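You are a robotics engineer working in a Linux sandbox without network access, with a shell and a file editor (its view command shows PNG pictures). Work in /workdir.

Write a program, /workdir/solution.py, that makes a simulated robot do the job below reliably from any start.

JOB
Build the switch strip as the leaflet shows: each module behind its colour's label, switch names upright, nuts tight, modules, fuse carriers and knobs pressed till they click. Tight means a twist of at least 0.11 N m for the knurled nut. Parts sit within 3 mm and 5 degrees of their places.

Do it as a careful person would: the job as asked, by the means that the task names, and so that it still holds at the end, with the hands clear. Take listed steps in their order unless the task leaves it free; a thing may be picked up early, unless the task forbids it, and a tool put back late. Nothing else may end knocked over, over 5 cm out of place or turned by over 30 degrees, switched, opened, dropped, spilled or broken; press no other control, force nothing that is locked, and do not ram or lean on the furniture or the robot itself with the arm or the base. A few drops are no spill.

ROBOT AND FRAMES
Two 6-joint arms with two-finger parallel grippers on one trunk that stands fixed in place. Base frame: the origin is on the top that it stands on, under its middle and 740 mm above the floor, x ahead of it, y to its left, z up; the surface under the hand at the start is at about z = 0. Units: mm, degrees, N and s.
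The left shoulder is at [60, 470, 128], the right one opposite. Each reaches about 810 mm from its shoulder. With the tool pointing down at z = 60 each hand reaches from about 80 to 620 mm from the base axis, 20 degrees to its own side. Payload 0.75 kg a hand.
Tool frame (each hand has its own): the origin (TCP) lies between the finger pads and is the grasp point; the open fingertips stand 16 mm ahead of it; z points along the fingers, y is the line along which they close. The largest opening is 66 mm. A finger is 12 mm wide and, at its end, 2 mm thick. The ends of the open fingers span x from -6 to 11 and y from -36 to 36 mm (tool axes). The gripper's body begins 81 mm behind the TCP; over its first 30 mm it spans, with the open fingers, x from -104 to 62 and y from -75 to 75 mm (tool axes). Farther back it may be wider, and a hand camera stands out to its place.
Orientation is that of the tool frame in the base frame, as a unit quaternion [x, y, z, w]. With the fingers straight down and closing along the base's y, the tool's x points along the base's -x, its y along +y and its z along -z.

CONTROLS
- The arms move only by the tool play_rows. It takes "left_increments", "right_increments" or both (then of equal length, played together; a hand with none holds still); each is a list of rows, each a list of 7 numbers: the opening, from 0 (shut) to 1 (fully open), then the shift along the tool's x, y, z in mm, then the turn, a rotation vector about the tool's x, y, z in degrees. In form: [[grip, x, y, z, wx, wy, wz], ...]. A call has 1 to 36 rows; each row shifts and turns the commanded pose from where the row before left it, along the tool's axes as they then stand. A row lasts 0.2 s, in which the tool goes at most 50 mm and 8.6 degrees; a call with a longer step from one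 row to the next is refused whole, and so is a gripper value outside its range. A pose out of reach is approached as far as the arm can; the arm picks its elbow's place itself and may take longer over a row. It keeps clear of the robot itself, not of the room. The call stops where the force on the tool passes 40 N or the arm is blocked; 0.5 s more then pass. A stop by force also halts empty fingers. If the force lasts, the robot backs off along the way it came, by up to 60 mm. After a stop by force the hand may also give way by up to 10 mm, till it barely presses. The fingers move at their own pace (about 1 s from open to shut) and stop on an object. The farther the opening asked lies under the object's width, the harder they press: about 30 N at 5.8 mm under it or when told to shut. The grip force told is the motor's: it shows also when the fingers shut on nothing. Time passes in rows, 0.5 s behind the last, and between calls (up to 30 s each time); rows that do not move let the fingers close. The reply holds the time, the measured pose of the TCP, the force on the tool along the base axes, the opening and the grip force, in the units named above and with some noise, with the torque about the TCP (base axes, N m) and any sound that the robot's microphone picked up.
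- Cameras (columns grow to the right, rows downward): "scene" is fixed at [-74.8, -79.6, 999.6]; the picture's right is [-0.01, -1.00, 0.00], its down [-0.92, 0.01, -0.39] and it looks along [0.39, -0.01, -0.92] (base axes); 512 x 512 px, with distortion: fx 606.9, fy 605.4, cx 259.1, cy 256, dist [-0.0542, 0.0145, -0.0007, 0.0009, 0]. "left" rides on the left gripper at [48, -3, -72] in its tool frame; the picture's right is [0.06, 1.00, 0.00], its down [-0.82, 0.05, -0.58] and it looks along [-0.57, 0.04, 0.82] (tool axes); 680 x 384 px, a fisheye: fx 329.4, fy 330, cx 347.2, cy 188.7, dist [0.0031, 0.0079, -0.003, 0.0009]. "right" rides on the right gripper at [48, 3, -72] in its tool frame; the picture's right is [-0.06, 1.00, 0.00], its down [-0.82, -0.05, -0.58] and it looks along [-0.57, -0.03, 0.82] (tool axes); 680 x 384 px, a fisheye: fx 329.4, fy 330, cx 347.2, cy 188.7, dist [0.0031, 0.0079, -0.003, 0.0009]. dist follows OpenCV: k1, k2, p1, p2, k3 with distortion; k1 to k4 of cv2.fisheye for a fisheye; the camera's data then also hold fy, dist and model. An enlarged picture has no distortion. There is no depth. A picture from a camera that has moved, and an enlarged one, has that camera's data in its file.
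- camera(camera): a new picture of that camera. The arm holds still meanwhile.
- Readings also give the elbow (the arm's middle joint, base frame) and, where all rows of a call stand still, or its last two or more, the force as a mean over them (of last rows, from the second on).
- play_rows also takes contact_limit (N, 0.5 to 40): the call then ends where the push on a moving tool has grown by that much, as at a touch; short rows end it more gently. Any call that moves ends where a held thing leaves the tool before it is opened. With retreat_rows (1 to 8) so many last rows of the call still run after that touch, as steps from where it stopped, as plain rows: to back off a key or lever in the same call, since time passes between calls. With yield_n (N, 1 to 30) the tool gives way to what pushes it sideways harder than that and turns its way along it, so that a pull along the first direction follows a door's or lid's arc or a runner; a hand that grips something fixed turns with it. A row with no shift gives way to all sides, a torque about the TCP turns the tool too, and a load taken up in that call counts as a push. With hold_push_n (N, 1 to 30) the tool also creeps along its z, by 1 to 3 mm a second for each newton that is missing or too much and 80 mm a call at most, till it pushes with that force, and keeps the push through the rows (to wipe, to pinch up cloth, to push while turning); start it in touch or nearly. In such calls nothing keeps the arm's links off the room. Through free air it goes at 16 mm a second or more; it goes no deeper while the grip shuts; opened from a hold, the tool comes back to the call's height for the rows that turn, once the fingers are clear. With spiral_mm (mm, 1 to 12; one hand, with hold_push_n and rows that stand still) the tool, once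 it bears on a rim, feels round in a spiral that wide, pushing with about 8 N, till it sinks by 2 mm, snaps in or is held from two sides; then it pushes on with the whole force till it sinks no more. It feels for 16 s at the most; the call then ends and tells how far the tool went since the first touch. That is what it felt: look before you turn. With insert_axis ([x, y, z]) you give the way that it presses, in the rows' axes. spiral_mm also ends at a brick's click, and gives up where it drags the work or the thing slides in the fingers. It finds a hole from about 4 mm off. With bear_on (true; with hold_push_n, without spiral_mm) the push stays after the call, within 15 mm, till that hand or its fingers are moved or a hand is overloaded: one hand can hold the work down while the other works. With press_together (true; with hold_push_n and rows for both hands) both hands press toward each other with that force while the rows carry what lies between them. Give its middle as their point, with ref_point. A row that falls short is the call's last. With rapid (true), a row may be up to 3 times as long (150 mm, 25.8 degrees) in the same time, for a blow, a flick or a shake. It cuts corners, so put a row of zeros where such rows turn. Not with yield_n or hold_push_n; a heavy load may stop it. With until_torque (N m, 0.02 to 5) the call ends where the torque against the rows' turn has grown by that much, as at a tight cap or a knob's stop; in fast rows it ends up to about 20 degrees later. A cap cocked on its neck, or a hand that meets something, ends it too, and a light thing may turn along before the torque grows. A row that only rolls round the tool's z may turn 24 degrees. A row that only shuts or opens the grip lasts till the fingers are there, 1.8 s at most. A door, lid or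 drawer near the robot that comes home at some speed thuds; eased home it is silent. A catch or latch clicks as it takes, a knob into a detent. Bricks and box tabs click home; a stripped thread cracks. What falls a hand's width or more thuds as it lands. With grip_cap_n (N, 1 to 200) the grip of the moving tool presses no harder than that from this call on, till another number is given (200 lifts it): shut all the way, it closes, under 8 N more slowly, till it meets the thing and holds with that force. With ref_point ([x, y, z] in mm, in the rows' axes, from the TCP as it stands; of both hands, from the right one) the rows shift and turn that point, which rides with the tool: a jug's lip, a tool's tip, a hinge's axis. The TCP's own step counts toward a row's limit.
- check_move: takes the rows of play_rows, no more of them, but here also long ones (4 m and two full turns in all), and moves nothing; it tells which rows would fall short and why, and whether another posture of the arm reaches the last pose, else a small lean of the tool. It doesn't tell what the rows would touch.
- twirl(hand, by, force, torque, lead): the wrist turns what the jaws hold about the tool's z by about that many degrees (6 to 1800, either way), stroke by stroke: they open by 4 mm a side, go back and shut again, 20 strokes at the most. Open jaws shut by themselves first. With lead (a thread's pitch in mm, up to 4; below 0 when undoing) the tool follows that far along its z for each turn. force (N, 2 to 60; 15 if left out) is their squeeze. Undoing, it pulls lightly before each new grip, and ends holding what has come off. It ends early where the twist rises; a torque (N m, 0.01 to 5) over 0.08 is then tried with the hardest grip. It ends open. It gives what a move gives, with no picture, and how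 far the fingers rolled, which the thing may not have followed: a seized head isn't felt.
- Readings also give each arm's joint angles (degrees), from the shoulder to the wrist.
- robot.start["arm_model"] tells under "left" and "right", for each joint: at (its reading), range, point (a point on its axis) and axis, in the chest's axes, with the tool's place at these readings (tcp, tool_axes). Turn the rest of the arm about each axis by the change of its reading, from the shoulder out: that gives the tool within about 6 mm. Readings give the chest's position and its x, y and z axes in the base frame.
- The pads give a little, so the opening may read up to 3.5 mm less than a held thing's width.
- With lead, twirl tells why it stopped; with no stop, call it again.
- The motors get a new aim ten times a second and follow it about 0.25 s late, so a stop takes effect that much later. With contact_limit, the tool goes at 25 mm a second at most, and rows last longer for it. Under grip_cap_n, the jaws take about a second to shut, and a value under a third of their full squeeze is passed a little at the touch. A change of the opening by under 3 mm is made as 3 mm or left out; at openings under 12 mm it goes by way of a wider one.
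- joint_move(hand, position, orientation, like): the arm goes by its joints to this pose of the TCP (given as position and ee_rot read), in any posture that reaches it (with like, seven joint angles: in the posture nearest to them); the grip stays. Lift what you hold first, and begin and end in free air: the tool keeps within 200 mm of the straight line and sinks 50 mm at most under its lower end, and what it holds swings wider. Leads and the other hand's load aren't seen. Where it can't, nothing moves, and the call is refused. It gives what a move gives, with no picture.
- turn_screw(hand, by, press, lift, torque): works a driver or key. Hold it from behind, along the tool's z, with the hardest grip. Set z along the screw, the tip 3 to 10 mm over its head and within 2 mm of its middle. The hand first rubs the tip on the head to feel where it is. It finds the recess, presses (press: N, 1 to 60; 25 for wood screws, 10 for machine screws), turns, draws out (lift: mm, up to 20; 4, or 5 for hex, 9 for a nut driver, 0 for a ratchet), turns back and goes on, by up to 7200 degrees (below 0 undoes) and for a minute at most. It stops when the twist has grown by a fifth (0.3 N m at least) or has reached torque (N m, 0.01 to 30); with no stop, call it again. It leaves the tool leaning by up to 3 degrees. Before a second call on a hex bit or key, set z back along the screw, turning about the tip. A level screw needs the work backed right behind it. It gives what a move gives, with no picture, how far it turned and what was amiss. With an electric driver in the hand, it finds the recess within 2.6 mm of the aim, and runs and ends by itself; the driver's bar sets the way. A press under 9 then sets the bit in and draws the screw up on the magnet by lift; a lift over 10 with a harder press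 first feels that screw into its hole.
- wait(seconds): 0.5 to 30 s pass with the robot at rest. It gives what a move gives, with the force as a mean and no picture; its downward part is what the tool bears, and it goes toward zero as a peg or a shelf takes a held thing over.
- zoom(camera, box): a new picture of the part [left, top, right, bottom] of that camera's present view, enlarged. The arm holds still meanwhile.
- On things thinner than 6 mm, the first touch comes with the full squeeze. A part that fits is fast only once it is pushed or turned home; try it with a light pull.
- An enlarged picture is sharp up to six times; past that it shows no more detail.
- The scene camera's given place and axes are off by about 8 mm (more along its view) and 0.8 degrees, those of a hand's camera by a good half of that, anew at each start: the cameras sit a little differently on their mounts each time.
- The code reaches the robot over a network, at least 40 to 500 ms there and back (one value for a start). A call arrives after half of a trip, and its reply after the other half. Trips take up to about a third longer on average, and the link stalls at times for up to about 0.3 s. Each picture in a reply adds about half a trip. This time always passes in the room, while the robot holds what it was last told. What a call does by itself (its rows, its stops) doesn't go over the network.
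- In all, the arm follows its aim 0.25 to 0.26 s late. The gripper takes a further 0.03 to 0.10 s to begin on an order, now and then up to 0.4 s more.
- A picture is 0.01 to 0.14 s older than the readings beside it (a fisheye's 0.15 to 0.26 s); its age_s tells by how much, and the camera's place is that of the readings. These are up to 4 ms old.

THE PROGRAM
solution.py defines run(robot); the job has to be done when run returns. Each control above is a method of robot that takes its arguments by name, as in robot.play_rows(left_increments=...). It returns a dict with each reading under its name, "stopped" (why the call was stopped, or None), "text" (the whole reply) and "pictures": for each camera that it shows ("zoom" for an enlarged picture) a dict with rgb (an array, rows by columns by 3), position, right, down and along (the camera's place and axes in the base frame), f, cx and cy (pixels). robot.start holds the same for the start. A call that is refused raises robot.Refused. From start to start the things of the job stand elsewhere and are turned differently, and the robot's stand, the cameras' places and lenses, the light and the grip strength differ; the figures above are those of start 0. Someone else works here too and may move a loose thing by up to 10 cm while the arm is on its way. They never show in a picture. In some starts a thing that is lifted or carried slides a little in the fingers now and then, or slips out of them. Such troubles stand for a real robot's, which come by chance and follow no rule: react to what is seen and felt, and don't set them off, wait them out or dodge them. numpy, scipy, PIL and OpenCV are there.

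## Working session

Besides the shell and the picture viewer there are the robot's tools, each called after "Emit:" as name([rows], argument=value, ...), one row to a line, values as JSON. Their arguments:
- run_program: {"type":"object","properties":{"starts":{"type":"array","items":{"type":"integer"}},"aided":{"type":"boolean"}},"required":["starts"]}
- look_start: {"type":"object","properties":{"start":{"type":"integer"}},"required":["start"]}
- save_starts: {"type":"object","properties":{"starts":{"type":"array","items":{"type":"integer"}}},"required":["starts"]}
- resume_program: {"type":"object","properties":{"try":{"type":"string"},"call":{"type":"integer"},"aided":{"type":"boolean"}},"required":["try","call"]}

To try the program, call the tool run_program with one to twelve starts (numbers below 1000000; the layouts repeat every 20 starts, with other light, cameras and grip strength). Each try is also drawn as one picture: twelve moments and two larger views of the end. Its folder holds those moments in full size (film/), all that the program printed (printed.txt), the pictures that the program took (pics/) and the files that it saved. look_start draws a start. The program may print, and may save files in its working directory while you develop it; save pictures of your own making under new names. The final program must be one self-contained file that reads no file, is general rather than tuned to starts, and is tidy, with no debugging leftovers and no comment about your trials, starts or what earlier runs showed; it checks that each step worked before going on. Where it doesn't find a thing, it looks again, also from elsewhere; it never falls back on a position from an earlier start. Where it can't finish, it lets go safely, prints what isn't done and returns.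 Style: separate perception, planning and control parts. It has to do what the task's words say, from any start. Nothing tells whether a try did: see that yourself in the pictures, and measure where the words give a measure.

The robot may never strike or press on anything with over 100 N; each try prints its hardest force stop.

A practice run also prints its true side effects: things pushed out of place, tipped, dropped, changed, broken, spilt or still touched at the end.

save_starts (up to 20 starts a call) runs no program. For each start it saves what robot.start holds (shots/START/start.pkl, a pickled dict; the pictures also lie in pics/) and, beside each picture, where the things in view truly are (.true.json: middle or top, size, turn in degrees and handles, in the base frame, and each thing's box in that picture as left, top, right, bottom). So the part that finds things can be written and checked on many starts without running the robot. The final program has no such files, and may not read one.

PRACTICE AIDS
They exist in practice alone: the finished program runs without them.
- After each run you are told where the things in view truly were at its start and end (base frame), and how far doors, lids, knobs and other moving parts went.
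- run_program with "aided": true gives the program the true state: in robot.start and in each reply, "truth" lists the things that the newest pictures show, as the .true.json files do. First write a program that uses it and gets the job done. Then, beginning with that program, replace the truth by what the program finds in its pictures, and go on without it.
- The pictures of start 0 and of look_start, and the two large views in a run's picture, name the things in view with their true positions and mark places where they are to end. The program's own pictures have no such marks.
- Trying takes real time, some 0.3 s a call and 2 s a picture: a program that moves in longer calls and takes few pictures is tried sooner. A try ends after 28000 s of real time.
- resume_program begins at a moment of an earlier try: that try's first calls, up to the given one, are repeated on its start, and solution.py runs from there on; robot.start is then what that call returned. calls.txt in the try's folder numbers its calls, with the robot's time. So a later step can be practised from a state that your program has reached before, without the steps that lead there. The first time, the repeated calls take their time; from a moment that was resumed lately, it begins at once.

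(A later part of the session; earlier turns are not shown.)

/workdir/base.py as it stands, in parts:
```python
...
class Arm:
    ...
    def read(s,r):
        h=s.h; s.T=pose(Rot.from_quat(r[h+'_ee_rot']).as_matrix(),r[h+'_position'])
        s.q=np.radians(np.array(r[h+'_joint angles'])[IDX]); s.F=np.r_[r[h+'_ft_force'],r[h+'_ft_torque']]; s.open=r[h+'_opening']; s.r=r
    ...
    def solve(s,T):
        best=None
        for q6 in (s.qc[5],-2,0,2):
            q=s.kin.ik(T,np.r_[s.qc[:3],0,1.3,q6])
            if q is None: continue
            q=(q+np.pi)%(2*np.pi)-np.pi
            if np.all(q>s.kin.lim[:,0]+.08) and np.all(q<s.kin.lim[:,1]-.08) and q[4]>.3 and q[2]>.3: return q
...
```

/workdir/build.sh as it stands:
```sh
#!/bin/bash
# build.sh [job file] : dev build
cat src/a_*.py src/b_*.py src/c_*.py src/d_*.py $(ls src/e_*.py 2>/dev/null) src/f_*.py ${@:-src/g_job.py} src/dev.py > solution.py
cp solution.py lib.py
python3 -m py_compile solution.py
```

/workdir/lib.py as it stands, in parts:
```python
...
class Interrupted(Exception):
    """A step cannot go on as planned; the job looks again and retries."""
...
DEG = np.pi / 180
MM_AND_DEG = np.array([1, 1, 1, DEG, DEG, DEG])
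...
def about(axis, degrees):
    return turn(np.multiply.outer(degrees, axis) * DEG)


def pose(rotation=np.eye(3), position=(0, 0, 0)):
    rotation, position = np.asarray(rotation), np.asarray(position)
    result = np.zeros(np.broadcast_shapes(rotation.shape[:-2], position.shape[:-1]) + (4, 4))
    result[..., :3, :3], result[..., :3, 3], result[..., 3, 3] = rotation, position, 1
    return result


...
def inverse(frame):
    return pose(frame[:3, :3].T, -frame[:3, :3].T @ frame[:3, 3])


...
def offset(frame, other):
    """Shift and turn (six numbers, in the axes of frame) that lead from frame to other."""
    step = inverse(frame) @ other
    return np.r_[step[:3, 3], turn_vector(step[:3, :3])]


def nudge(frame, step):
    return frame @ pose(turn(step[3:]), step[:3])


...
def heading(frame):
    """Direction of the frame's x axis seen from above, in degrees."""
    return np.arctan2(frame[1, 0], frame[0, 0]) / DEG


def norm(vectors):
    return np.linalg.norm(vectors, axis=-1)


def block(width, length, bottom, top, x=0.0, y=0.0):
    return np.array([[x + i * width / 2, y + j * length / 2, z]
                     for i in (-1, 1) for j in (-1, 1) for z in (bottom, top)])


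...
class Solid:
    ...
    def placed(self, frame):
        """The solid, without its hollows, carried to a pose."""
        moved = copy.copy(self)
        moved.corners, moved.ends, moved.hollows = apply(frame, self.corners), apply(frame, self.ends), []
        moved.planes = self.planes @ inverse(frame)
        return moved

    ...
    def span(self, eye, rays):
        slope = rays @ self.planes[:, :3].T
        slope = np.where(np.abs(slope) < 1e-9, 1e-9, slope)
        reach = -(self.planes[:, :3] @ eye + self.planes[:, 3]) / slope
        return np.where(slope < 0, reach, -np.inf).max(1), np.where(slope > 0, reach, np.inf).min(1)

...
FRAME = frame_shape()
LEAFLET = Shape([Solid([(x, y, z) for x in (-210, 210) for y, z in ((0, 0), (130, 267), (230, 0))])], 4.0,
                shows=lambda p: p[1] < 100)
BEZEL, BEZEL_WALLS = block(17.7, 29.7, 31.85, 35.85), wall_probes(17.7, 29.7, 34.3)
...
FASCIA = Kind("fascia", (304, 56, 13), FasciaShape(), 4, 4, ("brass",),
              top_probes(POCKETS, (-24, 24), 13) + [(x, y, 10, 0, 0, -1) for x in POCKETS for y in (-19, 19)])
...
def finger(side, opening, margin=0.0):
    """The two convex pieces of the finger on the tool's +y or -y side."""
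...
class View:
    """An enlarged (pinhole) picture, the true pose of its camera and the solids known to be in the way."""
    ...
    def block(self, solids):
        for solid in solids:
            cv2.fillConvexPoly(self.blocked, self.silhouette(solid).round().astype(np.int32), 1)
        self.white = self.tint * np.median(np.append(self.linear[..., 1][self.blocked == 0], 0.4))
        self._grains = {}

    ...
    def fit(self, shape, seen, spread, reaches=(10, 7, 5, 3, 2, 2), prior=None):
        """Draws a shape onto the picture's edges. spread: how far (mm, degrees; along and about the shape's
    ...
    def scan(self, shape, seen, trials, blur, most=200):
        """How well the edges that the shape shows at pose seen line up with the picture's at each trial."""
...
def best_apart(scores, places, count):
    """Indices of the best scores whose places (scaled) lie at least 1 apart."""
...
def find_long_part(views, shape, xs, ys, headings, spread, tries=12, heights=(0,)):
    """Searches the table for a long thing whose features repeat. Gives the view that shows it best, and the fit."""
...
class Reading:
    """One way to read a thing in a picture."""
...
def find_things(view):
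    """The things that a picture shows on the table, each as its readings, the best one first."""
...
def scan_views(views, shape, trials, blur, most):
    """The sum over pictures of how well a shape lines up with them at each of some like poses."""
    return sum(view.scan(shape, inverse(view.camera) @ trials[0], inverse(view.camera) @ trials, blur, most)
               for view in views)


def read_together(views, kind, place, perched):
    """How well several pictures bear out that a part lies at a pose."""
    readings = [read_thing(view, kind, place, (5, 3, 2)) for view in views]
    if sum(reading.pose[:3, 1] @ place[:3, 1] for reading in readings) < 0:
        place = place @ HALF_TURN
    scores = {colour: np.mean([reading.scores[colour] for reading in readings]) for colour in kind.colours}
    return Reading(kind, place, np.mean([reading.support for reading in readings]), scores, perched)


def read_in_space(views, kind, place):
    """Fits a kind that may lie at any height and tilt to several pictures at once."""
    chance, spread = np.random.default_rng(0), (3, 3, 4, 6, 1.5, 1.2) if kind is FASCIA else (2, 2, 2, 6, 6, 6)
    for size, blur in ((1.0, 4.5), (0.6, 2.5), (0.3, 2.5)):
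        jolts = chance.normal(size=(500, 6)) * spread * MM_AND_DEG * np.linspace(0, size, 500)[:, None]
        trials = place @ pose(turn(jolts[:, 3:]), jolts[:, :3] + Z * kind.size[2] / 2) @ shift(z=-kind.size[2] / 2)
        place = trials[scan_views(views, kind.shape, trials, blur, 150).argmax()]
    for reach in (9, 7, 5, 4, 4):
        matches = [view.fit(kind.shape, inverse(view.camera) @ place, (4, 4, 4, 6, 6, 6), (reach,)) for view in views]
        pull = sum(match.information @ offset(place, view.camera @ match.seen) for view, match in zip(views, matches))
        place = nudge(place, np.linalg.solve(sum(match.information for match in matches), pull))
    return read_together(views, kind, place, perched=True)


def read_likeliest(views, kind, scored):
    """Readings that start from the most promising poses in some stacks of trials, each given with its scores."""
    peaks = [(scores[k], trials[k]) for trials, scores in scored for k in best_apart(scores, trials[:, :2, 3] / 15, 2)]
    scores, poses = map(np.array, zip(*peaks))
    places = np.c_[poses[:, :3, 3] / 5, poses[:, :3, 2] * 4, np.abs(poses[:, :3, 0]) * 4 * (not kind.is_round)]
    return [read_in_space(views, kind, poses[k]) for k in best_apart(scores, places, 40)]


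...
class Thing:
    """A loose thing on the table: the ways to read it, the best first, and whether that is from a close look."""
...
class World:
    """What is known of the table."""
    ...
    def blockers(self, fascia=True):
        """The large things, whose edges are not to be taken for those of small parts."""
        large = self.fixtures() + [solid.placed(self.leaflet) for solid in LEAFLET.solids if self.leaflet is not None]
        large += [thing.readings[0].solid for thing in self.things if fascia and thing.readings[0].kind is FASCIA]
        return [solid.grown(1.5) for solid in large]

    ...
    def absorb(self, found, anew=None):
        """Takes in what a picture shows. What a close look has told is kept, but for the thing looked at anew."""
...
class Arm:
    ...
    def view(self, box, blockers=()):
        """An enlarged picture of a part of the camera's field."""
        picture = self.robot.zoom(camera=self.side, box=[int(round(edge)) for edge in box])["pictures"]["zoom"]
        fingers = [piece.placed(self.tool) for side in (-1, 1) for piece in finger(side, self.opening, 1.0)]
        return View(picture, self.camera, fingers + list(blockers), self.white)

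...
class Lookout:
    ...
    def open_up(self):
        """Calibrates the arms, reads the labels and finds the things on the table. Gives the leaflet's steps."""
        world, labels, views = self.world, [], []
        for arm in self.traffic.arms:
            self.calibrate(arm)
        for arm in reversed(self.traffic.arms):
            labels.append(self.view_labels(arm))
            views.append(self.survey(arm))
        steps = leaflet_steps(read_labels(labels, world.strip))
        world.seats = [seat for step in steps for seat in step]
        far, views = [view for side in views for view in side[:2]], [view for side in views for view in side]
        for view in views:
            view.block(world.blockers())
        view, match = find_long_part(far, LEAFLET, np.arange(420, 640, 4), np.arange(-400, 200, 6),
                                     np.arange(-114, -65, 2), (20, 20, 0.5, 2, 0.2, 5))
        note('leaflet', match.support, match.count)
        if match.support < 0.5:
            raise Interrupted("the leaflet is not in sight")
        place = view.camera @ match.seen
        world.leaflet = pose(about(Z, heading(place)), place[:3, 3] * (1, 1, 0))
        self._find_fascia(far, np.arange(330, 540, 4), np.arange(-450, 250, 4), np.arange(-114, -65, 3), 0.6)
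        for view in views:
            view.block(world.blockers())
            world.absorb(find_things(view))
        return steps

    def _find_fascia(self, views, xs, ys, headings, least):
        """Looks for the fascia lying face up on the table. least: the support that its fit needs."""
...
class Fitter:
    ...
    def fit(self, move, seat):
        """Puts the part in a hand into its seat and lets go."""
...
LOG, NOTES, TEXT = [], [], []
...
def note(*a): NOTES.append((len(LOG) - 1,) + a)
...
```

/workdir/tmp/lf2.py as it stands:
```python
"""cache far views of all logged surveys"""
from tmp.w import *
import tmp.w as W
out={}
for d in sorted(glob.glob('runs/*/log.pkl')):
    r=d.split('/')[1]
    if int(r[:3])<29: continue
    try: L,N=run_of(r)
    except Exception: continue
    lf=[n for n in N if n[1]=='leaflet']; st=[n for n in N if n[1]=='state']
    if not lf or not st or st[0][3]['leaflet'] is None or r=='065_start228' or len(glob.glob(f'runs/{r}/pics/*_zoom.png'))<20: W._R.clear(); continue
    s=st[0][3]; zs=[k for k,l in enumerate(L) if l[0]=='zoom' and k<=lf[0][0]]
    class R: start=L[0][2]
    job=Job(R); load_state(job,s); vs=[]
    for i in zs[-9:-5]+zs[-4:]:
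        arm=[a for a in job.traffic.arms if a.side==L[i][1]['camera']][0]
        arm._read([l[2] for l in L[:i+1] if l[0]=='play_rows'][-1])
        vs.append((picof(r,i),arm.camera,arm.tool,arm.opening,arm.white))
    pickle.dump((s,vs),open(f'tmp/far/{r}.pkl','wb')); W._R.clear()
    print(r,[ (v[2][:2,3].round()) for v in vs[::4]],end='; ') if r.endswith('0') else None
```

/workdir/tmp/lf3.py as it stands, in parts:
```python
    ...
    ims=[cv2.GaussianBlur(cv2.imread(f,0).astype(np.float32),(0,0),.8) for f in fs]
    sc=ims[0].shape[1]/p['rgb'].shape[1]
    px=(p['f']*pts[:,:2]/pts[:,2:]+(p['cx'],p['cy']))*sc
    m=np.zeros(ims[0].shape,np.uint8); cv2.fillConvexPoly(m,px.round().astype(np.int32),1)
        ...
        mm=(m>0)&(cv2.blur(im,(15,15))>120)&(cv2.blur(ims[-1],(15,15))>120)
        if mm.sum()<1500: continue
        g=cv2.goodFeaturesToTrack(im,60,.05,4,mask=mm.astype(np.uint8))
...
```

View /workdir/tmp/lf.png

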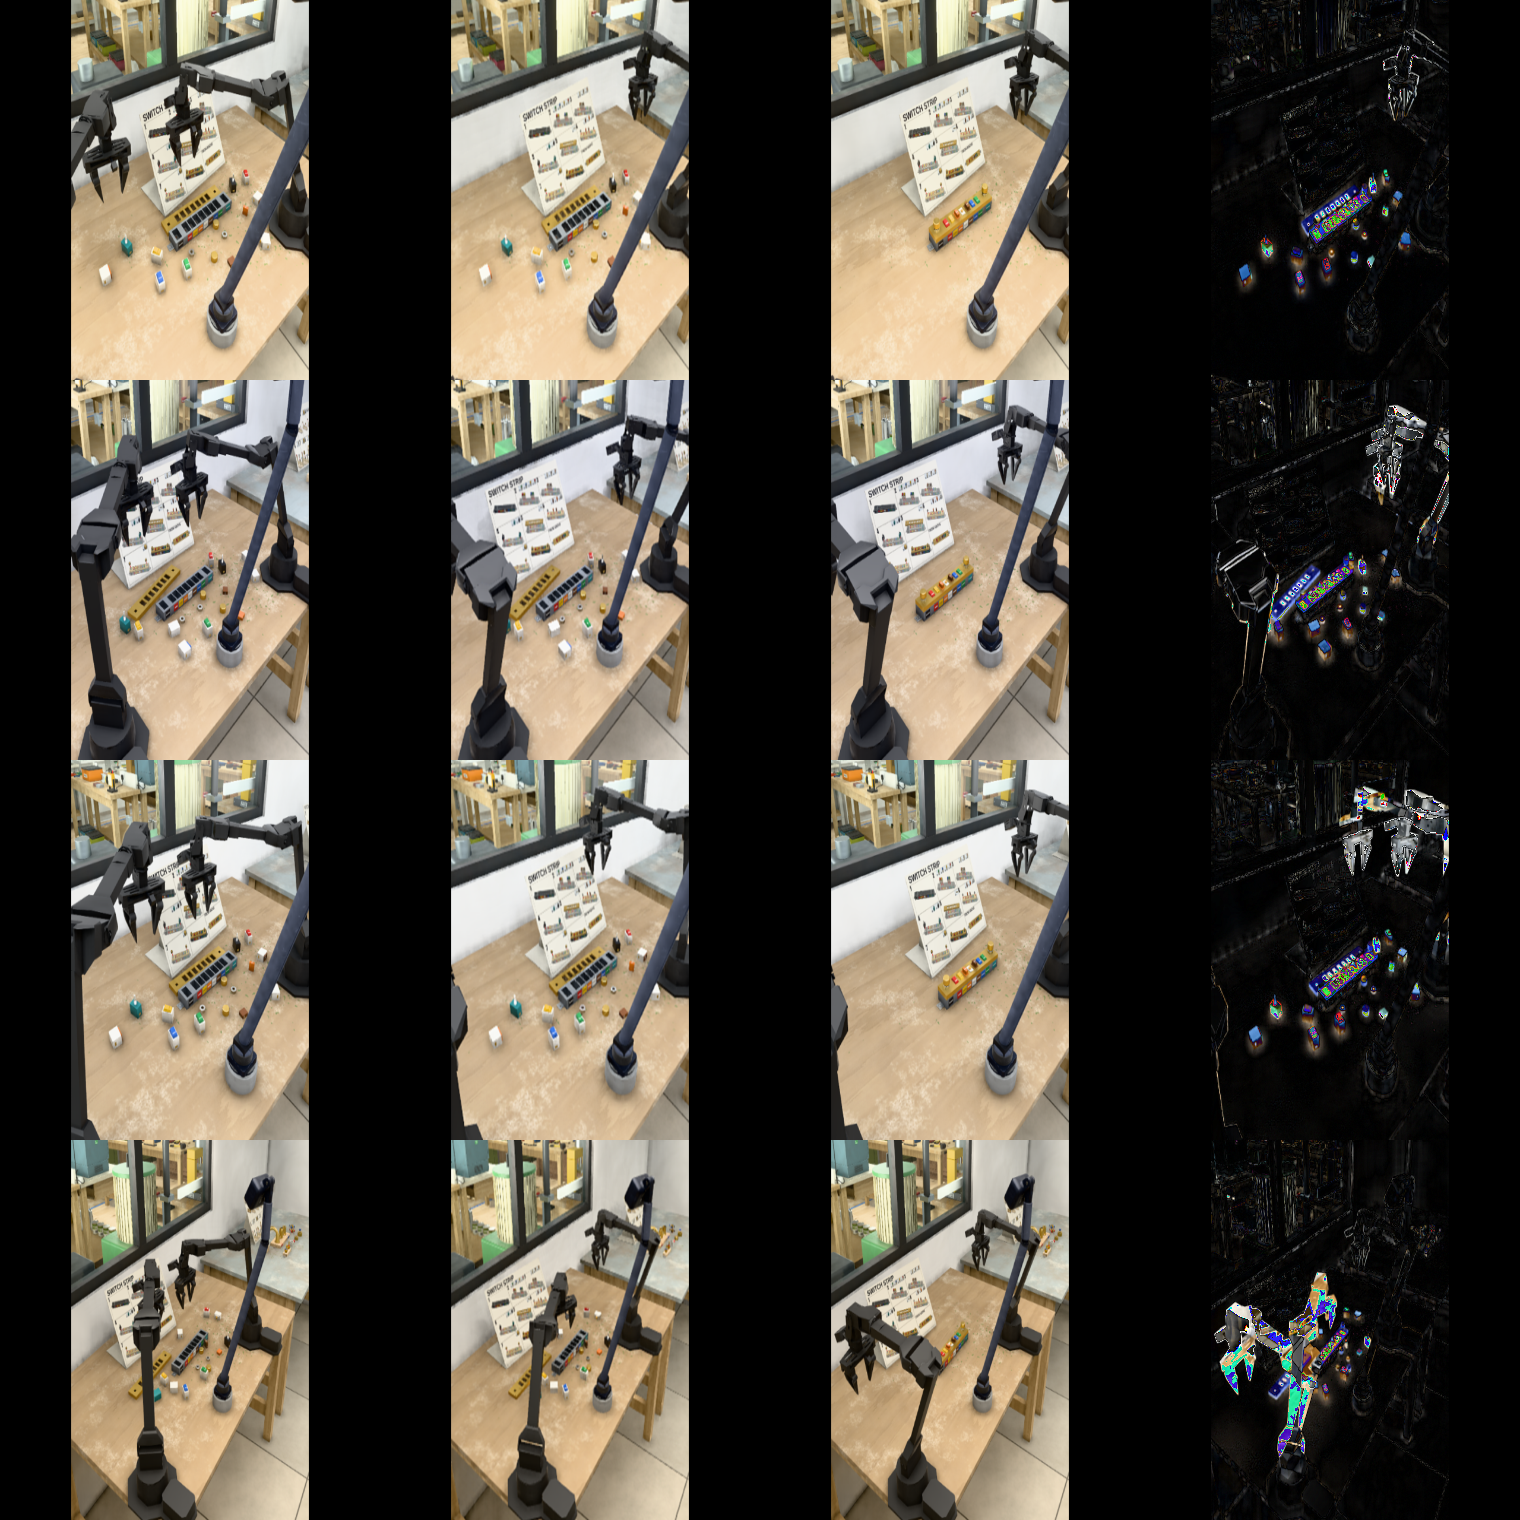

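```bash
cd /workdir && python3 - <<'E'
s=open('tmp/lf3.py').read()
s=s.replace("    sc=ims[0].shape[1]/p['rgb'].shape[1]\n","    h,w=ims[0].shape; ims=[np.ascontiguousarray(i[:,(w-h)//2:(w+h)//2]) for i in ims]; sc=h/p['rgb'].shape[1]\n").replace('mm.sum()<1500','mm.sum()<600')
open('tmp/lf3.py','w').write(s)
s=open('tmp/lf2.py').read()
s=s.replace("    for i in zs[-9:-5]+zs[-4:]:\n","    for i in [k for k in zs[1:] if abs(L[k-1][2][L[k][1]['camera']+'_position'][2]-260)<25]:\n").replace("; W._R.clear()\n    print","; W._R.clear(); assert len(vs)==8,(r,len(vs))\n    0 and print")
open('tmp/lf2.py','w').write(s)
E
python3 -m tmp.lf3 045 047 051 052 053 065 066 | tr -s ' ' '\n' | awk -F: '{n++} $2>0.8 {printf "%s ",$0} END {print "of",n}'; python3 -m tmp.lf2; ls tmp/far | wc -l
```

```text
053/220:1.8 066/244:33.9 of 70
53
```

```bash
cd /workdir && cat > tmp/lf4.py <<'E'
from tmp.u import *
import sys,time
def views_of(f):
    s,vs=pickle.load(open(f,'rb')); w=World(); w.strip=s['strip']
    return s,[View(p,c,[q.placed(t) for k in(-1,1) for q in finger(k,o,1.0)]+w.blockers(),wh) for p,c,t,o,wh in vs]
def fit_views(views, shape, place, spread, reaches):
    for reach in reaches:
        matches = [view.fit(shape, inverse(view.camera) @ place, spread, (reach,)) for view in views]
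        pull = sum(match.information @ offset(place, view.camera @ match.seen) for view, match in zip(views, matches))
        place = nudge(place, np.linalg.solve(sum(match.information for match in matches)+np.diag((np.array(spread) * MM_AND_DEG) ** -2), pull))
    return place
def cands(views):
    places = np.array(list(itertools.product(np.arange(400, 640, 4), np.arange(-400, 220, 5), (0,), np.arange(-114, -65, 1.5))), float)
    trials = pose(about(Z, places[:, 3]), places[:, :3])
    scores = sum(view.scan(LEAFLET, inverse(view.camera) @ trials[len(trials) // 2], inverse(view.camera) @ trials, 3.5, 90) for view in views)
    out=[]
    for k in best_apart(scores, places / (10, 10, 10, 5), 16):
        place=fit_views(views,LEAFLET,trials[k],(10,10,.5,2,.2,3),(12,10,8,6,5))
        ms=[v.fit(LEAFLET,inverse(v.camera)@place,(2,2,.5,1,.2,.7),(5,3,2)) for v in views]
        out.append((sum(m.merit for m in ms),place,sum(m.support*m.count for m in ms)/sum(m.count for m in ms),sum(m.count for m in ms),scores[k]))
    return sorted(out,key=lambda o:-o[0])
if __name__=='__main__':
    fs=sorted(glob.glob('tmp/far/*.pkl'),key=lambda f:(int(f.split('start')[1][:-4])%20,f))
    for f in fs[int(sys.argv[1])::int(sys.argv[2])]:
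        s,vs=views_of(f); far=vs[:2]+vs[4:6]; t=time.process_time(); c=cands(far); b=c[0]
        alt=next((o for o in c if norm(o[1][:2,3]-b[1][:2,3])>25),None)
        print('%02d'%(int(f.split('start')[1][:-4])%20),f[8:-4],(b[1][:3,3]-s['strip'][:3,3]).round(),'%.1f'%heading(b[1]),'lean %.1f'%(b[1][2,1]/DEG),'merit %.0f sup %.2f n %d'%(b[0],b[2],b[3]),'old off %.0f'%norm(b[1][:2,3]-s['leaflet'][:2,3]),alt and 'alt %.0f %.2f d%.0f'%(alt[0],alt[2],norm(alt[1][:2,3]-b[1][:2,3])),'%.0fs'%(time.process_time()-t),flush=True)
E
(OMP_NUM_THREADS=1 python3 -m tmp.lf4 0 2 > tmp/a0.txt & OMP_NUM_THREADS=1 python3 -m tmp.lf4 1 2 > tmp/a1.txt; wait); sort tmp/a0.txt tmp/a1.txt
```

```text
00 047_start100 [163.  14.   1.] -86.9 lean -3.0 merit 275 sup 0.95 n 499 old off 1 alt 84 0.56 d37 5s
00 053_start220 [165.  14.   1.] -87.4 lean -1.1 merit 278 sup 0.96 n 496 old off 2 alt 77 0.55 d38 5s
01 045_start101 [192. -19.   0.] -87.9 lean -2.1 merit 234 sup 0.93 n 444 old off 10 alt 55 0.53 d26 5s
01 053_start221 [191. -18.   1.] -87.8 lean -1.7 merit 269 sup 0.97 n 472 old off 1 alt 69 0.55 d32 5s
01 067_start241 [191. -18.   1.] -87.7 lean -2.1 merit 264 sup 0.97 n 466 old off 1 alt 81 0.58 d32 5s
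02 045_start102 [197. -58.   1.] -88.1 lean -3.6 merit 246 sup 0.97 n 433 old off 9 alt 101 0.64 d30 5s
02 053_start222 [197. -59.   1.] -88.2 lean -3.5 merit 268 sup 0.96 n 481 old off 10 alt 99 0.62 d41 5s
03 047_start103 [221.  50.   1.] -88.5 lean -2.9 merit 262 sup 0.95 n 476 old off 0 None 5s
03 053_start223 [221.  51.   1.] -88.6 lean -3.3 merit 251 sup 0.93 n 470 old off 0 None 5s
04 045_start104 [145. -90.   2.] -81.9 lean -4.3 merit 206 sup 0.91 n 403 old off 19 alt 104 0.71 d38 5s
04 065_start224 [143. -83.   3.] -81.9 lean -4.7 merit 207 sup 0.91 n 407 old off 7 alt 107 0.67 d27 5s
04 067_start244 [143. -84.   3.] -81.9 lean -4.7 merit 207 sup 0.91 n 406 old off 139 alt 122 0.62 d139 5s
05 045_start105 [221.  20.   1.] -71.7 lean -4.1 merit 268 sup 0.97 n 468 old off 0 alt 88 0.59 d30 5s
05 065_start225 [220.  20.   3.] -71.6 lean -4.3 merit 266 sup 0.96 n 472 old off 2 alt 96 0.60 d41 5s
06 045_start106 [207.   5.   1.] -91.4 lean -2.5 merit 262 sup 0.95 n 475 old off 11 alt 92 0.59 d27 5s
06 065_start226 [207.   6.   1.] -91.3 lean -3.1 merit 271 sup 0.96 n 481 old off 8 alt 128 0.68 d34 5s
06 067_start226 [207.   6.   1.] -91.3 lean -4.4 merit 271 sup 0.96 n 482 old off 8 alt 124 0.67 d34 5s
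07 045_start107 [223.  86.   1.] -95.3 lean -3.0 merit 262 sup 0.94 n 481 old off 6 alt 95 0.61 d34 5s
07 065_start227 [222.  86.   1.] -95.6 lean -3.9 merit 286 sup 0.96 n 511 old off 1 alt 99 0.61 d37 5s
08 047_start108 [216.  97.   2.] -99.0 lean -2.8 merit 268 sup 0.97 n 468 old off 8 alt 113 0.64 d34 5s
08 051_start128 [216.  96.   1.] -99.1 lean -2.4 merit 271 sup 0.97 n 479 old off 9 alt 107 0.63 d33 5s
08 067_start228 [216.  96.   1.] -99.1 lean -1.7 merit 273 sup 0.97 n 481 old off 1 alt 108 0.63 d32 5s
09 047_start109 [225.  41.   2.] -74.3 lean -0.8 merit 271 sup 0.96 n 481 old off 1 alt 45 0.51 d38 5s
09 065_start229 [225.  41.   1.] -74.3 lean -2.9 merit 273 sup 0.97 n 479 old off 0 alt 97 0.63 d41 5s
10 051_start110 [219.  24.   1.] -84.6 lean -2.5 merit 271 sup 0.93 n 510 old off 1 alt 85 0.59 d38 5s
10 065_start230 [220.  24.   1.] -84.6 lean -4.3 merit 277 sup 0.95 n 499 old off 0 alt 71 0.56 d33 5s
11 051_start111 [208. 114.   1.] -90.6 lean -2.6 merit 191 sup 0.85 n 420 old off 0 alt 41 0.49 d223 5s
11 065_start231 [210. 114.   1.] -91.1 lean -3.7 merit 242 sup 0.95 n 439 old off 1 alt 64 0.57 d224 5s
12 047_start112 [177.  40.   0.] -89.2 lean -2.2 merit 228 sup 0.97 n 398 old off 1 alt 76 0.58 d44 5s
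12 051_start132 [177.  40.   1.] -89.1 lean -3.3 merit 214 sup 0.97 n 373 old off 0 alt 73 0.58 d44 5s
12 053_start212 [177.  40.   2.] -89.3 lean -3.5 merit 231 sup 0.98 n 399 old off 1 alt 24 0.45 d107 5s
12 065_start232 [177.  40.   1.] -89.2 lean -3.3 merit 216 sup 0.94 n 403 old off 8 alt 93 0.78 d74 5s
12 067_start232 [177.  40.   1.] -89.1 lean -3.0 merit 216 sup 0.94 n 404 old off 1 alt 95 0.79 d75 5s
13 051_start113 [ 173. -119.    2.] -80.2 lean -4.0 merit 218 sup 0.95 n 394 old off 5 alt 81 0.56 d143 5s
13 053_start213 [ 173. -119.    2.] -79.9 lean -4.0 merit 211 sup 0.98 n 364 old off 8 alt 77 0.55 d146 5s
13 065_start233 [ 173. -119.    2.] -80.2 lean -3.8 merit 201 sup 0.96 n 356 old off 2 alt 68 0.55 d145 5s
13 067_start233 [ 174. -119.    1.] -80.1 lean -3.9 merit 201 sup 0.96 n 357 old off 1 alt 67 0.54 d146 5s
14 051_start114 [186.  97.   1.] -91.0 lean -3.9 merit 237 sup 0.97 n 415 old off 0 alt 105 0.66 d33 5s
14 053_start214 [187.  97.   0.] -91.1 lean -2.3 merit 235 sup 0.96 n 422 old off 1 alt 77 0.58 d31 5s
14 065_start234 [186.  97.   1.] -91.0 lean -3.5 merit 257 sup 0.95 n 470 old off 1 alt 95 0.60 d34 5s
15 051_start115 [202. 100.   1.] -101.4 lean -3.2 merit 262 sup 0.97 n 464 old off 1 alt 24 0.45 d180 5s
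15 053_start215 [202. 100.   2.] -101.4 lean -3.4 merit 256 sup 0.96 n 459 old off 2 alt 49 0.50 d139 5s
15 065_start235 [203. 100.   1.] -101.2 lean -3.5 merit 207 sup 0.93 n 394 old off 3 alt 80 0.60 d50 5s
16 047_start116 [202. -36.  -0.] -91.2 lean -3.8 merit 266 sup 0.90 n 528 old off 0 alt 120 0.64 d40 5s
16 053_start216 [202. -36.   1.] -91.2 lean -1.7 merit 265 sup 0.90 n 525 old off 1 alt 123 0.64 d39 5s
17 047_start117 [180. -62.   2.] -100.1 lean -4.3 merit 261 sup 0.96 n 463 old off 1 alt 91 0.60 d42 5s
17 053_start217 [180. -61.   2.] -100.1 lean -4.0 merit 248 sup 0.95 n 447 old off 1 alt 90 0.60 d28 5s
18 051_start118 [199.  77.   1.] -81.8 lean -2.4 merit 244 sup 0.96 n 434 old off 16 alt 128 0.72 d42 5s
18 053_start218 [200.  77.   1.] -81.8 lean -1.9 merit 255 sup 0.94 n 472 old off 7 alt 60 0.55 d28 5s
18 067_start238 [200.  77.   1.] -81.7 lean -2.2 merit 238 sup 0.94 n 442 old off 9 alt 11 0.42 d71 5s
19 047_start119 [213. -67.   1.] -83.1 lean -4.3 merit 236 sup 0.95 n 425 old off 7 alt 88 0.62 d33 5s
19 053_start219 [213. -66.   1.] -83.2 lean -3.2 merit 228 sup 0.93 n 432 old off 6 alt 90 0.62 d31 5s
19 067_start239 [214. -66.   1.] -83.3 lean -3.5 merit 226 sup 0.93 n 423 old off 1 alt 50 0.52 d141 5s
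```

```bash
cd /workdir && python3 - <<'E'
from tmp.ed import *
sub(K,"((0, 0), (130, 267), (230, 0))","((0, 0), (148, 257), (230, 0))")
sub(K,"shows=lambda p: p[1] < 100)","shows=lambda p: p[1] < 110)")
sub(P,'''def read_together(views, kind, place, perched):''','''def fit_views(views, shape, place, spread, reaches):
    """Draws a shape onto the edges of several pictures at once, and gives its pose."""
    for reach in reaches:
        matches = [view.fit(shape, inverse(view.camera) @ place, spread, (reach,)) for view in views]
        pull = sum(match.information @ offset(place, view.camera @ match.seen) for view, match in zip(views, matches))
        place = nudge(place, np.linalg.solve(sum(match.information for match in matches), pull))
    return place


def find_leaflet(views):
    """The pose of the standing leaflet, or None. In one picture a printed line can pass for its side,
    so the fit has to hold in all of them."""
    places = np.array(list(itertools.product(range(380, 640, 4), range(-400, 220, 5), (0,), np.arange(-114, -65, 1.5))))
    trials = pose(about(Z, places[:, 3]), places[:, :3])
    central = norm(places - places.mean(0)).argsort()
    places, trials, fits = places[central], trials[central], []
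    for k in best_apart(scan_views(views, LEAFLET, trials, 3.5, 90), places / (10, 10, 10, 5), 16):
        place = fit_views(views, LEAFLET, trials[k], (10, 10, 0.5, 1, 0.2, 3), (12, 10, 8, 6, 5))
        matches = [view.fit(LEAFLET, inverse(view.camera) @ place, (2, 2, 0.5, 1, 0.2, 0.7), (5, 3, 2))
                   for view in views]
        fits.append((sum(match.merit for match in matches), place))
    merit, place = max(fits, key=lambda fit: fit[0])
    note('leaflet', merit, place, sorted((m, norm(p[:2, 3] - place[:2, 3])) for m, p in fits))
    return pose(about(Z, heading(place)), place[:3, 3] * (1, 1, 0)) if merit > 140 else None


def read_together(views, kind, place, perched):''')
span(P,'''    for reach in (9, 7, 5, 4, 4):
        matches''','''def read_likeliest''','''    place = fit_views(views, kind.shape, place, (4, 4, 4, 6, 6, 6), (9, 7, 5, 4, 4))
    return read_together(views, kind, place, perched=True)


''')
span(C,'''        view, match = find_long_part(far, LEAFLET''','''        self._find_fascia(far''','''        world.leaflet = find_leaflet(far)
        if world.leaflet is None:
            raise Interrupted("the leaflet is not in sight")
''')
E
./build.sh; cat > tmp/lf5.py <<'E'
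from tmp.lf4 import views_of
from tmp.u import *
import sys,lib
fs=sorted(glob.glob('tmp/far/*.pkl'),key=lambda f:(int(f.split('start')[1][:-4])%20,f))
for f in fs[int(sys.argv[1])::int(sys.argv[2])]:
    s,vs=views_of(f); far=vs[:2]+vs[4:6]; p=find_leaflet(far); n=lib.NOTES[-1]
    alt=[x for x in n[4] if x[1]>15]
    w=World(); w.strip=s['strip']; w.leaflet=p
    w.things=[Thing([Reading(FASCIA,t[0][1],1,{'brass':1})]) for t in s['things'] if t[0][0]=='fascia']
    for v in vs: v.block(w.blockers()); w.absorb(find_things(v))
    pickle.dump([[(r.kind.name,r.pose,r.support,r.scores) for r in t.readings] for t in w.things]+[p],open(f.replace('far/','far2/'),'wb'))
    print('%02d'%(int(f.split('start')[1][:-4])%20),f[8:-4].replace('_start','/'),(p[:2,3]-s['strip'][:2,3]).round(),'%.1f'%heading(p),'%.1f'%(n[3][2,1]/DEG),'m %.0f'%n[2],alt and 'alt %.0f d%.0f'%alt[-1],len(w.things),len(s['things']),flush=True)
E
mkdir -p tmp/far2; (OMP_NUM_THREADS=1 python3 -m tmp.lf5 0 2 > tmp/a0.txt & OMP_NUM_THREADS=1 python3 -m tmp.lf5 1 2 > tmp/a1.txt; wait); sort tmp/a0.txt tmp/a1.txt
```

```text
Still running in the background as job /tmp/bash_jobs.1000/e23789015eaa (pid 10165).
```

```bash
cd /workdir && sed -n '/    def search(self, seat, last_seen)/,$p' src/f_control.py
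```

```text
    def search(self, seat, last_seen):
        """Looks over the table and what stands on it, outward from a point, until a thing for a seat turns up."""
        table = np.array([last_seen, *itertools.product(range(70, 520, 140), range(-560, 460, 140), (0,))])
        spots = [(spot, False) for spot in table]
        if seat.kind is not FASCIA:
            spots += [(spot, True) for spot in self._hiding_places(last_seen)]
        for spot, raised in sorted(spots, key=lambda one: norm(one[0] - last_seen) + 70 * one[1]):
            with contextlib.suppress(Interrupted):
                if seat.kind is FASCIA:
                    self._fascia_near(pose(self.world.strip[:3, :3], spot))
                elif raised:
                    self._perched_near(seat.kind, seat.colour, spot, 55)
                else:
                    arm = self.traffic.look(spot, 270)
                    self.world.review(arm.view_of(spot, 135, self.world.blockers()))
                while (thing := self.world.thing_for(seat)) and not thing.checked:
                    self.inspect(thing)
                if thing:
                    return


class Fitter:
    """Takes parts, puts them down and fits them to the strip."""

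    AHEAD = (130, 0, 560, 330)

    def __init__(self, world, traffic):
        self.world, self.traffic = world, traffic

    def rise(self, arm, room=18):
        terrain = Terrain(self.world)
        high = plan_rise(arm, terrain, arm.tool, room)
        aside = plan_sidestep(arm, terrain, high)
        arm.line(*([high] if np.allclose(high, aside) else [high, aside]), rest=1)

    def hover(self, arm, tool):
        self.traffic.travel(arm, arm.posture(plan_rise(arm, Terrain(self.world), tool)))

    @staticmethod
    def descend(arm, tool, point, within, level, angle):
        """Comes straight down to a pose, slowly at the end, and brings a point on the tool into place."""
        height = arm.tool[2, 3] - tool[2, 3]
        if height > 12:
            arm.line(shift(z=height - 5) @ tool, shift(z=6) @ tool, pace=6)
            if arm.tool[2, 3] > tool[2, 3] + 14:
                raise Interrupted("something is in the way")
        arm.line(tool, pace=2)
        arm.settle(tool, point, within, level, angle)

    def _view_of(self, arm, kind, place, half_width, blockers=()):
        if kind is FASCIA:
            return arm.view(self.AHEAD, blockers)
        return arm.view_of(kind.middle(place), half_width, blockers)

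    def grasp_at(self, arm, grasp, place):
        """Comes down on a part from above and shuts the fingers on it."""
        arm.set_grip(grasp.width + PLAY)
        self.descend(arm, place @ grasp.tool @ shift(z=-grasp.inroad), PINCH[:3, 3], 1.2, 1.3, 1.3)
        if grasp.inroad:
            arm.line(place @ grasp.tool, pace=2)
            arm.settle(place @ grasp.tool, PINCH[:3, 3], 1.2, 1.0, 1.3)
        arm.set_grip(0)
        say('shut', arm, offset(place @ grasp.tool, arm.tool) / U)
        if not grasp.holds(arm.opening):
            self.let_go(arm, max(grasp.width, arm.opening), grasp.inroad)
            raise Interrupted("the fingers did not close on it")

    def take(self, move, thing, colour):
        """Finds a thing once more from just above it, grips it and lifts it."""
        arm, grasp, kind = move.arm, move.grasp, thing.readings[0].kind
        arm.grip = FULL_OPENING
        self.hover(arm, move.source @ grasp.tool)
        view = self._view_of(arm, kind, move.source, 48, self.world.screens(arm.camera[:3, 3], thing))
        reading = relocate(view, kind, move.source)
        drift = offset(move.source, reading.pose)
        trace('relocate', view, kind, reading.pose, f'{reading.support:.2f}', drift / U, {c: round(v) for c, v in reading.scores.items()})
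        if reading.support < 0.5 or reading.scores[colour] < reading.score - 20:
            raise Interrupted("it is no longer where it was")
        if norm(drift[:3]) > 2.5 and np.isinf(hold_costs(arm, Terrain(self.world, thing), [grasp], reading.pose[None])):
            raise Interrupted("it has moved")
        self.grasp_at(arm, grasp, reading.pose)
        self.world.things.remove(thing)
        arm.load = Load(kind, grasp, inverse(grasp.tool), reading)
        self.rise(arm)

    def check_hold(self, arm):
        """Sees how a part sits in the fingers; it may have slid."""
        load = arm.load
        view = self._view_of(arm, load.kind, arm.tool @ load.held, 42)
        match = find_held(view, load.kind, arm.tool, load.held)
        trace('held', view, load.kind, view.camera @ match.seen, f'{match.support:.2f}', offset(inverse(load.grasp.tool), arm.model.mount @ match.seen) / U)
        if match.support < 0.3 or not load.grasp.holds(arm.opening):
            raise Interrupted("it does not sit in the fingers as it should")
        load.held = arm.model.mount @ match.seen
        if load.kind is SWITCH and load.grasp.fits and name_side(view, match.seen) < -1:
            raise Interrupted("its name is the other way round")

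    @staticmethod
    def let_go(arm, width, inroad=0):
        arm.set_grip(width + PLAY)
        arm.load = None
        if inroad:
            arm.line(arm.tool @ shift(z=-inroad), pace=2)

    def release(self, arm):
        """Lets go of a part and rises. The fingers then close a little, to feel whether it has come along."""
        load = arm.load
        self.let_go(arm, load.grasp.width, load.grasp.inroad)
        self.rise(arm)
        arm.set_grip(load.grasp.width - 6.5)
        if load.grasp.holds(arm.opening):
            arm.load = load
            arm.set_grip(0)
            raise Interrupted("it clings to a finger")

    def put_down(self, arm, place, check=True):
        load = arm.load
        self.hover(arm, place @ inverse(load.held))
        if check:
            self.check_hold(arm)
        tool = place @ inverse(load.held)
        try:
            self.descend(arm, shift(z=3) @ tool, load.held[:3, 3], 2.5, 2.5, 1.5)
            for _ in range(4):
                if arm.tool[2, 3] > tool[2, 3] + 0.8:
                    arm.line(shift(z=-1) @ tool, pace=2)
        except Interrupted:
            # A part that has slid in the fingers meets the table early.
            if check or arm.tool[2, 3] > tool[2, 3] + 20:
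                raise
        say('down', arm, offset(place, arm.tool @ load.held) / U)
        self.world.expect(load.reading, place)
        self.release(arm)

    def shove(self, thing):
        """Pushes a thing that the fingers cannot get round into the open."""
        reading = thing.readings[0]
        push = plan_shove(self.traffic.arms, Terrain(self.world, thing), reading)
        if push is None:
            raise Interrupted("there is no way to take it")
        arm, start, end = push
        arm.grip = SHOVE_OPENING
        self.hover(arm, start)
        self.descend(arm, start, PINCH[:3, 3], 1.2, 1.3, 1.5)
        self.world.things.remove(thing)
        self.world.expect(reading, reading.kind.fallen(end @ inverse(start) @ reading.pose))
        arm.line(end, pace=3, contact_limit=22)
        say('shoved', arm, offset(end, arm.tool) / U, start[:3, 3], end[:3, 3])
        arm.line(between(end, start, 6)[0], pace=3)
        self.rise(arm)

    @staticmethod
    def _height(arm, goal):
        """How far the part in a hand is above its goal."""
        return offset(goal, arm.tool @ arm.load.held)[2]

    def enter(self, arm, seat, goal):
        """Lines a part up over its seat and feels it in."""
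        for attempt in range(4):
            self.check_hold(arm)
            tool, foot = goal @ inverse(arm.load.held), arm.load.held[:3, 3]
            self.descend(arm, shift(z=seat.clear + 4) @ tool, foot, 0.7, 2.5, 0.7)
            say('lined', arm, offset(goal, arm.tool @ arm.load.held) / U)
            arm.line(shift(z=seat.entry - 3) @ tool, pace=2)
            say('touch', arm, offset(goal, arm.tool @ arm.load.held) / U)
            heights = [self._height(arm, goal)]
            while heights[-1] > seat.lodged and (len(heights) < 3 or heights[-1] < heights[-2] - 0.7):
                arm.feel_in(4 + attempt)
                say('felt', arm, offset(goal, arm.tool @ arm.load.held) / U)
                heights.append(self._height(arm, goal))
            if not arm.load.grasp.holds(arm.opening):
                raise Interrupted("it has slipped")
            if heights[-1] <= seat.lodged:
                return
            self.rise(arm)
        raise Interrupted("it does not go in")

    def fit(self, move, seat):
        """Puts the part in a hand into its seat and lets go."""
        arm = move.arm
        self.hover(arm, move.target @ inverse(arm.load.held))
        arm.sounds = ""
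        self.enter(arm, seat, move.target)
        arm.line(arm.tool, rest=1)
        seat.height = self._height(arm, move.target)
        self.release(arm)

    def take_out(self, move, seat):
        """Grips a part that sits badly in its seat and puts it back on the table."""
        arm, grasp, place = move.arm, move.grasp, move.target @ shift(z=max(seat.height, 0))
        self.hover(arm, place @ grasp.tool)
        self.grasp_at(arm, grasp, place)
        arm.load = Load(seat.kind, grasp, inverse(grasp.tool), Reading(seat.kind, place, scores={seat.colour: 0}))
        seat.height = None
        self.recover(arm)

    def press_home(self, move, seat):
        """Presses on a part with the fingertips, harder each time. Tells whether it has clicked."""
        arm, kind = move.arm, seat.kind
        touch = shift(z=kind.size[2] - kind.collar) @ move.target @ move.grasp.tool
        self.hover(arm, shift(z=seat.height) @ touch)
        arm.set_grip(kind.fingertips)
        for limit in (31, 34, 37):
            if arm.heard_click or seat.height < -4:
                break
            self.descend(arm, shift(z=seat.height + 6) @ touch, PINCH[:3, 3], 1.0, 3.0, 1.5)
            with contextlib.suppress(Interrupted):
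                arm.line(shift(z=min(seat.height, 5) - 2) @ touch, pace=2)
                say('tips', arm, offset(touch, arm.tool) / U)
                force, home = 11, arm.heard_click
                while not home and max(force, arm.force[2]) < limit and seat.height > -4:
                    # The click may come a little short of the stop; one more push then takes the part there.
                    home = arm.heard_click
                    arm.bear_down(force)
                    say(f'bear{force:.0f}', arm, offset(touch, arm.tool) / U)
                    seat.height = arm.tool[2, 3] - touch[2, 3]
                    home |= arm.heard_click and seat.height < 1
                    force += np.clip((limit + 3 - arm.force[2]) / 2.5, 1, 4)
            arm.bear_down(0)
        self.rise(arm)
        return arm.heard_click

    def tighten(self, seat):
        """Runs a nut down its thread, stroke by stroke, until it resists. Tells whether it withstands a further try."""
        arm, tool, end = plan_strokes(self.traffic.arms, Terrain(self.world), self.world.strip @ seat.place)
        start, trying, idle_twists = arm.posture(tool)[5], False, [0.15]
        self.hover(arm, shift(z=20) @ tool)
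        seat.height = min(seat.height, THREAD_LENGTH)
        for _ in range(16):
            # A nut spins best near the wrist's axis, but takes a twist best at the middle of the fingertips.
            hold = shift(z=seat.height + 1.5) @ tool @ shift(x=-2.8 if trying else -0.9)
            arm.set_grip(NUT.size[0] + PLAY)
            self.descend(arm, hold, Z * PINCH[2, 3], 0.8, 1.3, 1.5)
            arm.set_grip(0)
            say('grip', arm, offset(tool, arm.tool) / U, arm.reply[arm.side + '_ft_torque'])
            if arm.opening < NUT.size[0] - 4:
                raise Interrupted("the fingers did not close on the nut")
            stop = arm.roll(start + 20 * DEG if trying else end, 2.5 if trying else 8.5, until_torque=NUT_TWIST)
            say('stroke', arm, offset(tool, arm.tool)[:3], round((arm.motors[5] - start) / DEG), arm.reply[arm.side + '_ft_torque'], [(t['centre'][2], t['yaw']) for t in arm.reply.get('truth', []) if 'nut' in t['name'] and norm(np.array(t['centre']) - arm.tool[:3, 3]) < 40])
            seat.height = max(seat.height - (arm.motors[5] - start) / (360 * DEG) * THREAD_PITCH, 0)
            resisted = "torque" in stop or arm.twist > np.median(idle_twists) + NUT_TWIST
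            if not (stop or resisted):
                idle_twists.append(arm.twist)
            if arm.opening < NUT.size[0] - 4:
                self.rise(arm)
            self.let_go(arm, NUT.size[0])
            if trying and resisted:
                break
            trying = bool(stop) or resisted
            arm.roll(start, 20)
        else:
            resisted = False
        self.rise(arm)
        return resisted

    def recover(self, arm):
        """Brings a hand back to free air, and to the table whatever it still holds."""
        if arm.grip == 0:
            arm.set_grip(0)
            if arm.load is None:
                self.let_go(arm, arm.opening)
            elif arm.opening < 4:
                load, arm.load = arm.load, None
                self.world.expect(load.reading, load.kind.fallen(arm.tool @ load.held))
        # A part that has slid in the fingers may hang lower than it did.
        self.rise(arm, 55 if arm.load else 18)
        if arm.load:
            self.put_down(arm, plan_put_back(arm, Terrain(self.world)), check=False)
```

```bash
cd /workdir && cat /tmp/bash_jobs.1000/e23789015eaa/stdout /tmp/bash_jobs.1000/e23789015eaa/stderr | tr -s ' '
```

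```text
00 047/100 [162. 14.] -86.9 -1.0 m 278 alt 128 d24 16 17
00 053/220 [161. 14.] -87.0 -0.5 m 262 alt 129 d37 17 17
01 045/101 [190. -18.] -87.6 -0.4 m 240 alt 80 d61 18 17
01 053/221 [190. -18.] -87.7 0.4 m 267 alt 69 d115 17 18
01 067/241 [189. -18.] -87.7 0.8 m 262 alt 85 d61 19 19
02 045/102 [195. -57.] -88.1 -0.8 m 246 alt 119 d18 19 18
02 053/222 [194. -57.] -88.5 -1.6 m 266 alt 52 d26 16 17
03 047/103 [219. 50.] -88.6 -1.0 m 268 alt 132 d30 16 17
03 053/223 [219. 50.] -88.7 -1.3 m 255 alt 140 d30 16 16
04 045/104 [144. -89.] -82.1 -0.9 m 211 alt 109 d20 19 20
04 065/224 [143. -88.] -82.5 0.3 m 231 alt 108 d21 19 20
04 067/244 [143. -88.] -82.5 0.5 m 224 alt 113 d21 17 31
05 045/105 [220. 20.] -71.8 0.5 m 256 alt 130 d20 18 18
05 065/225 [219. 20.] -71.9 0.2 m 268 alt 134 d21 18 18
06 045/106 [205. 5.] -91.4 -0.5 m 263 alt 102 d23 18 23
06 065/226 [205. 5.] -91.3 -1.1 m 271 alt 100 d38 17 17
06 067/226 [206. 5.] -90.9 -2.1 m 271 alt 108 d28 17 17
07 045/107 [222. 86.] -95.3 -0.4 m 264 alt 235 d16 17 19
07 065/227 [221. 85.] -95.5 -1.0 m 287 alt 109 d21 16 16
08 047/108 [214. 96.] -99.1 -0.3 m 266 alt 102 d36 18 18
08 051/128 [215. 96.] -99.2 0.9 m 270 alt 103 d37 16 16
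08 067/228 [215. 95.] -99.1 1.1 m 271 alt 108 d30 16 16
09 047/109 [225. 40.] -73.0 1.2 m 269 alt 129 d16 16 17
09 065/229 [224. 41.] -74.3 0.0 m 271 alt 53 d20 16 16
10 051/110 [217. 24.] -84.7 -0.3 m 272 alt 122 d15 18 19
10 065/230 [219. 24.] -84.6 -2.0 m 277 alt 126 d17 22 22
11 051/111 [206. 113.] -90.6 0.6 m 193 alt 33 d103 17 17
11 065/231 [207. 112.] -91.0 -0.1 m 249 alt 207 d21 18 18
12 047/112 [175. 39.] -89.2 0.6 m 226 alt 122 d49 17 17
12 051/132 [176. 39.] -89.1 0.7 m 211 alt 138 d49 18 19
12 053/212 [176. 39.] -89.2 0.2 m 234 alt 54 d24 16 16
12 065/232 [176. 39.] -89.1 1.0 m 218 alt 140 d50 16 16
12 067/232 [175. 39.] -89.0 1.0 m 218 alt 143 d49 17 17
13 051/113 [ 172. -117.] -80.4 0.4 m 218 alt 84 d16 21 19
13 053/213 [ 171. -117.] -80.2 0.2 m 206 alt 79 d17 18 18
13 065/233 [ 171. -117.] -80.4 0.3 m 202 alt 87 d15 16 16
13 067/233 [ 172. -117.] -80.3 0.4 m 197 alt 74 d16 17 17
14 051/114 [185. 96.] -90.9 0.1 m 234 alt 97 d22 16 16
14 053/214 [186. 96.] -90.8 1.3 m 227 alt 68 d37 16 15
14 065/234 [185. 96.] -91.0 -0.7 m 262 alt 103 d17 16 16
15 051/115 [201. 99.] -101.0 1.5 m 244 alt 54 d22 17 17
15 053/215 [200. 99.] -101.1 1.0 m 253 alt 69 d25 17 17
15 065/235 [201. 99.] -101.0 1.3 m 206 alt 200 d18 17 17
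16 047/116 [203. -36.] -91.4 1.0 m 274 alt 141 d19 18 19
16 053/216 [201. -36.] -91.2 1.3 m 270 alt 143 d21 16 16
17 047/117 [179. -62.] -99.9 -0.3 m 263 alt 85 d26 19 18
17 053/217 [179. -62.] -100.0 -0.4 m 252 alt 174 d16 18 18
18 051/118 [197. 77.] -81.8 -0.6 m 242 alt 68 d16 18 18
18 053/218 [197. 78.] -81.7 -0.4 m 256 alt 50 d47 18 17
18 067/238 [197. 78.] -81.8 -0.3 m 240 alt 51 d29 19 19
19 047/119 [211. -67.] -83.2 -0.5 m 246 alt 30 d136 17 18
19 053/219 [210. -65.] -83.4 0.6 m 227 alt 111 d55 19 19
19 067/239 [212. -66.] -83.4 0.6 m 227 alt 103 d59 17 17
```

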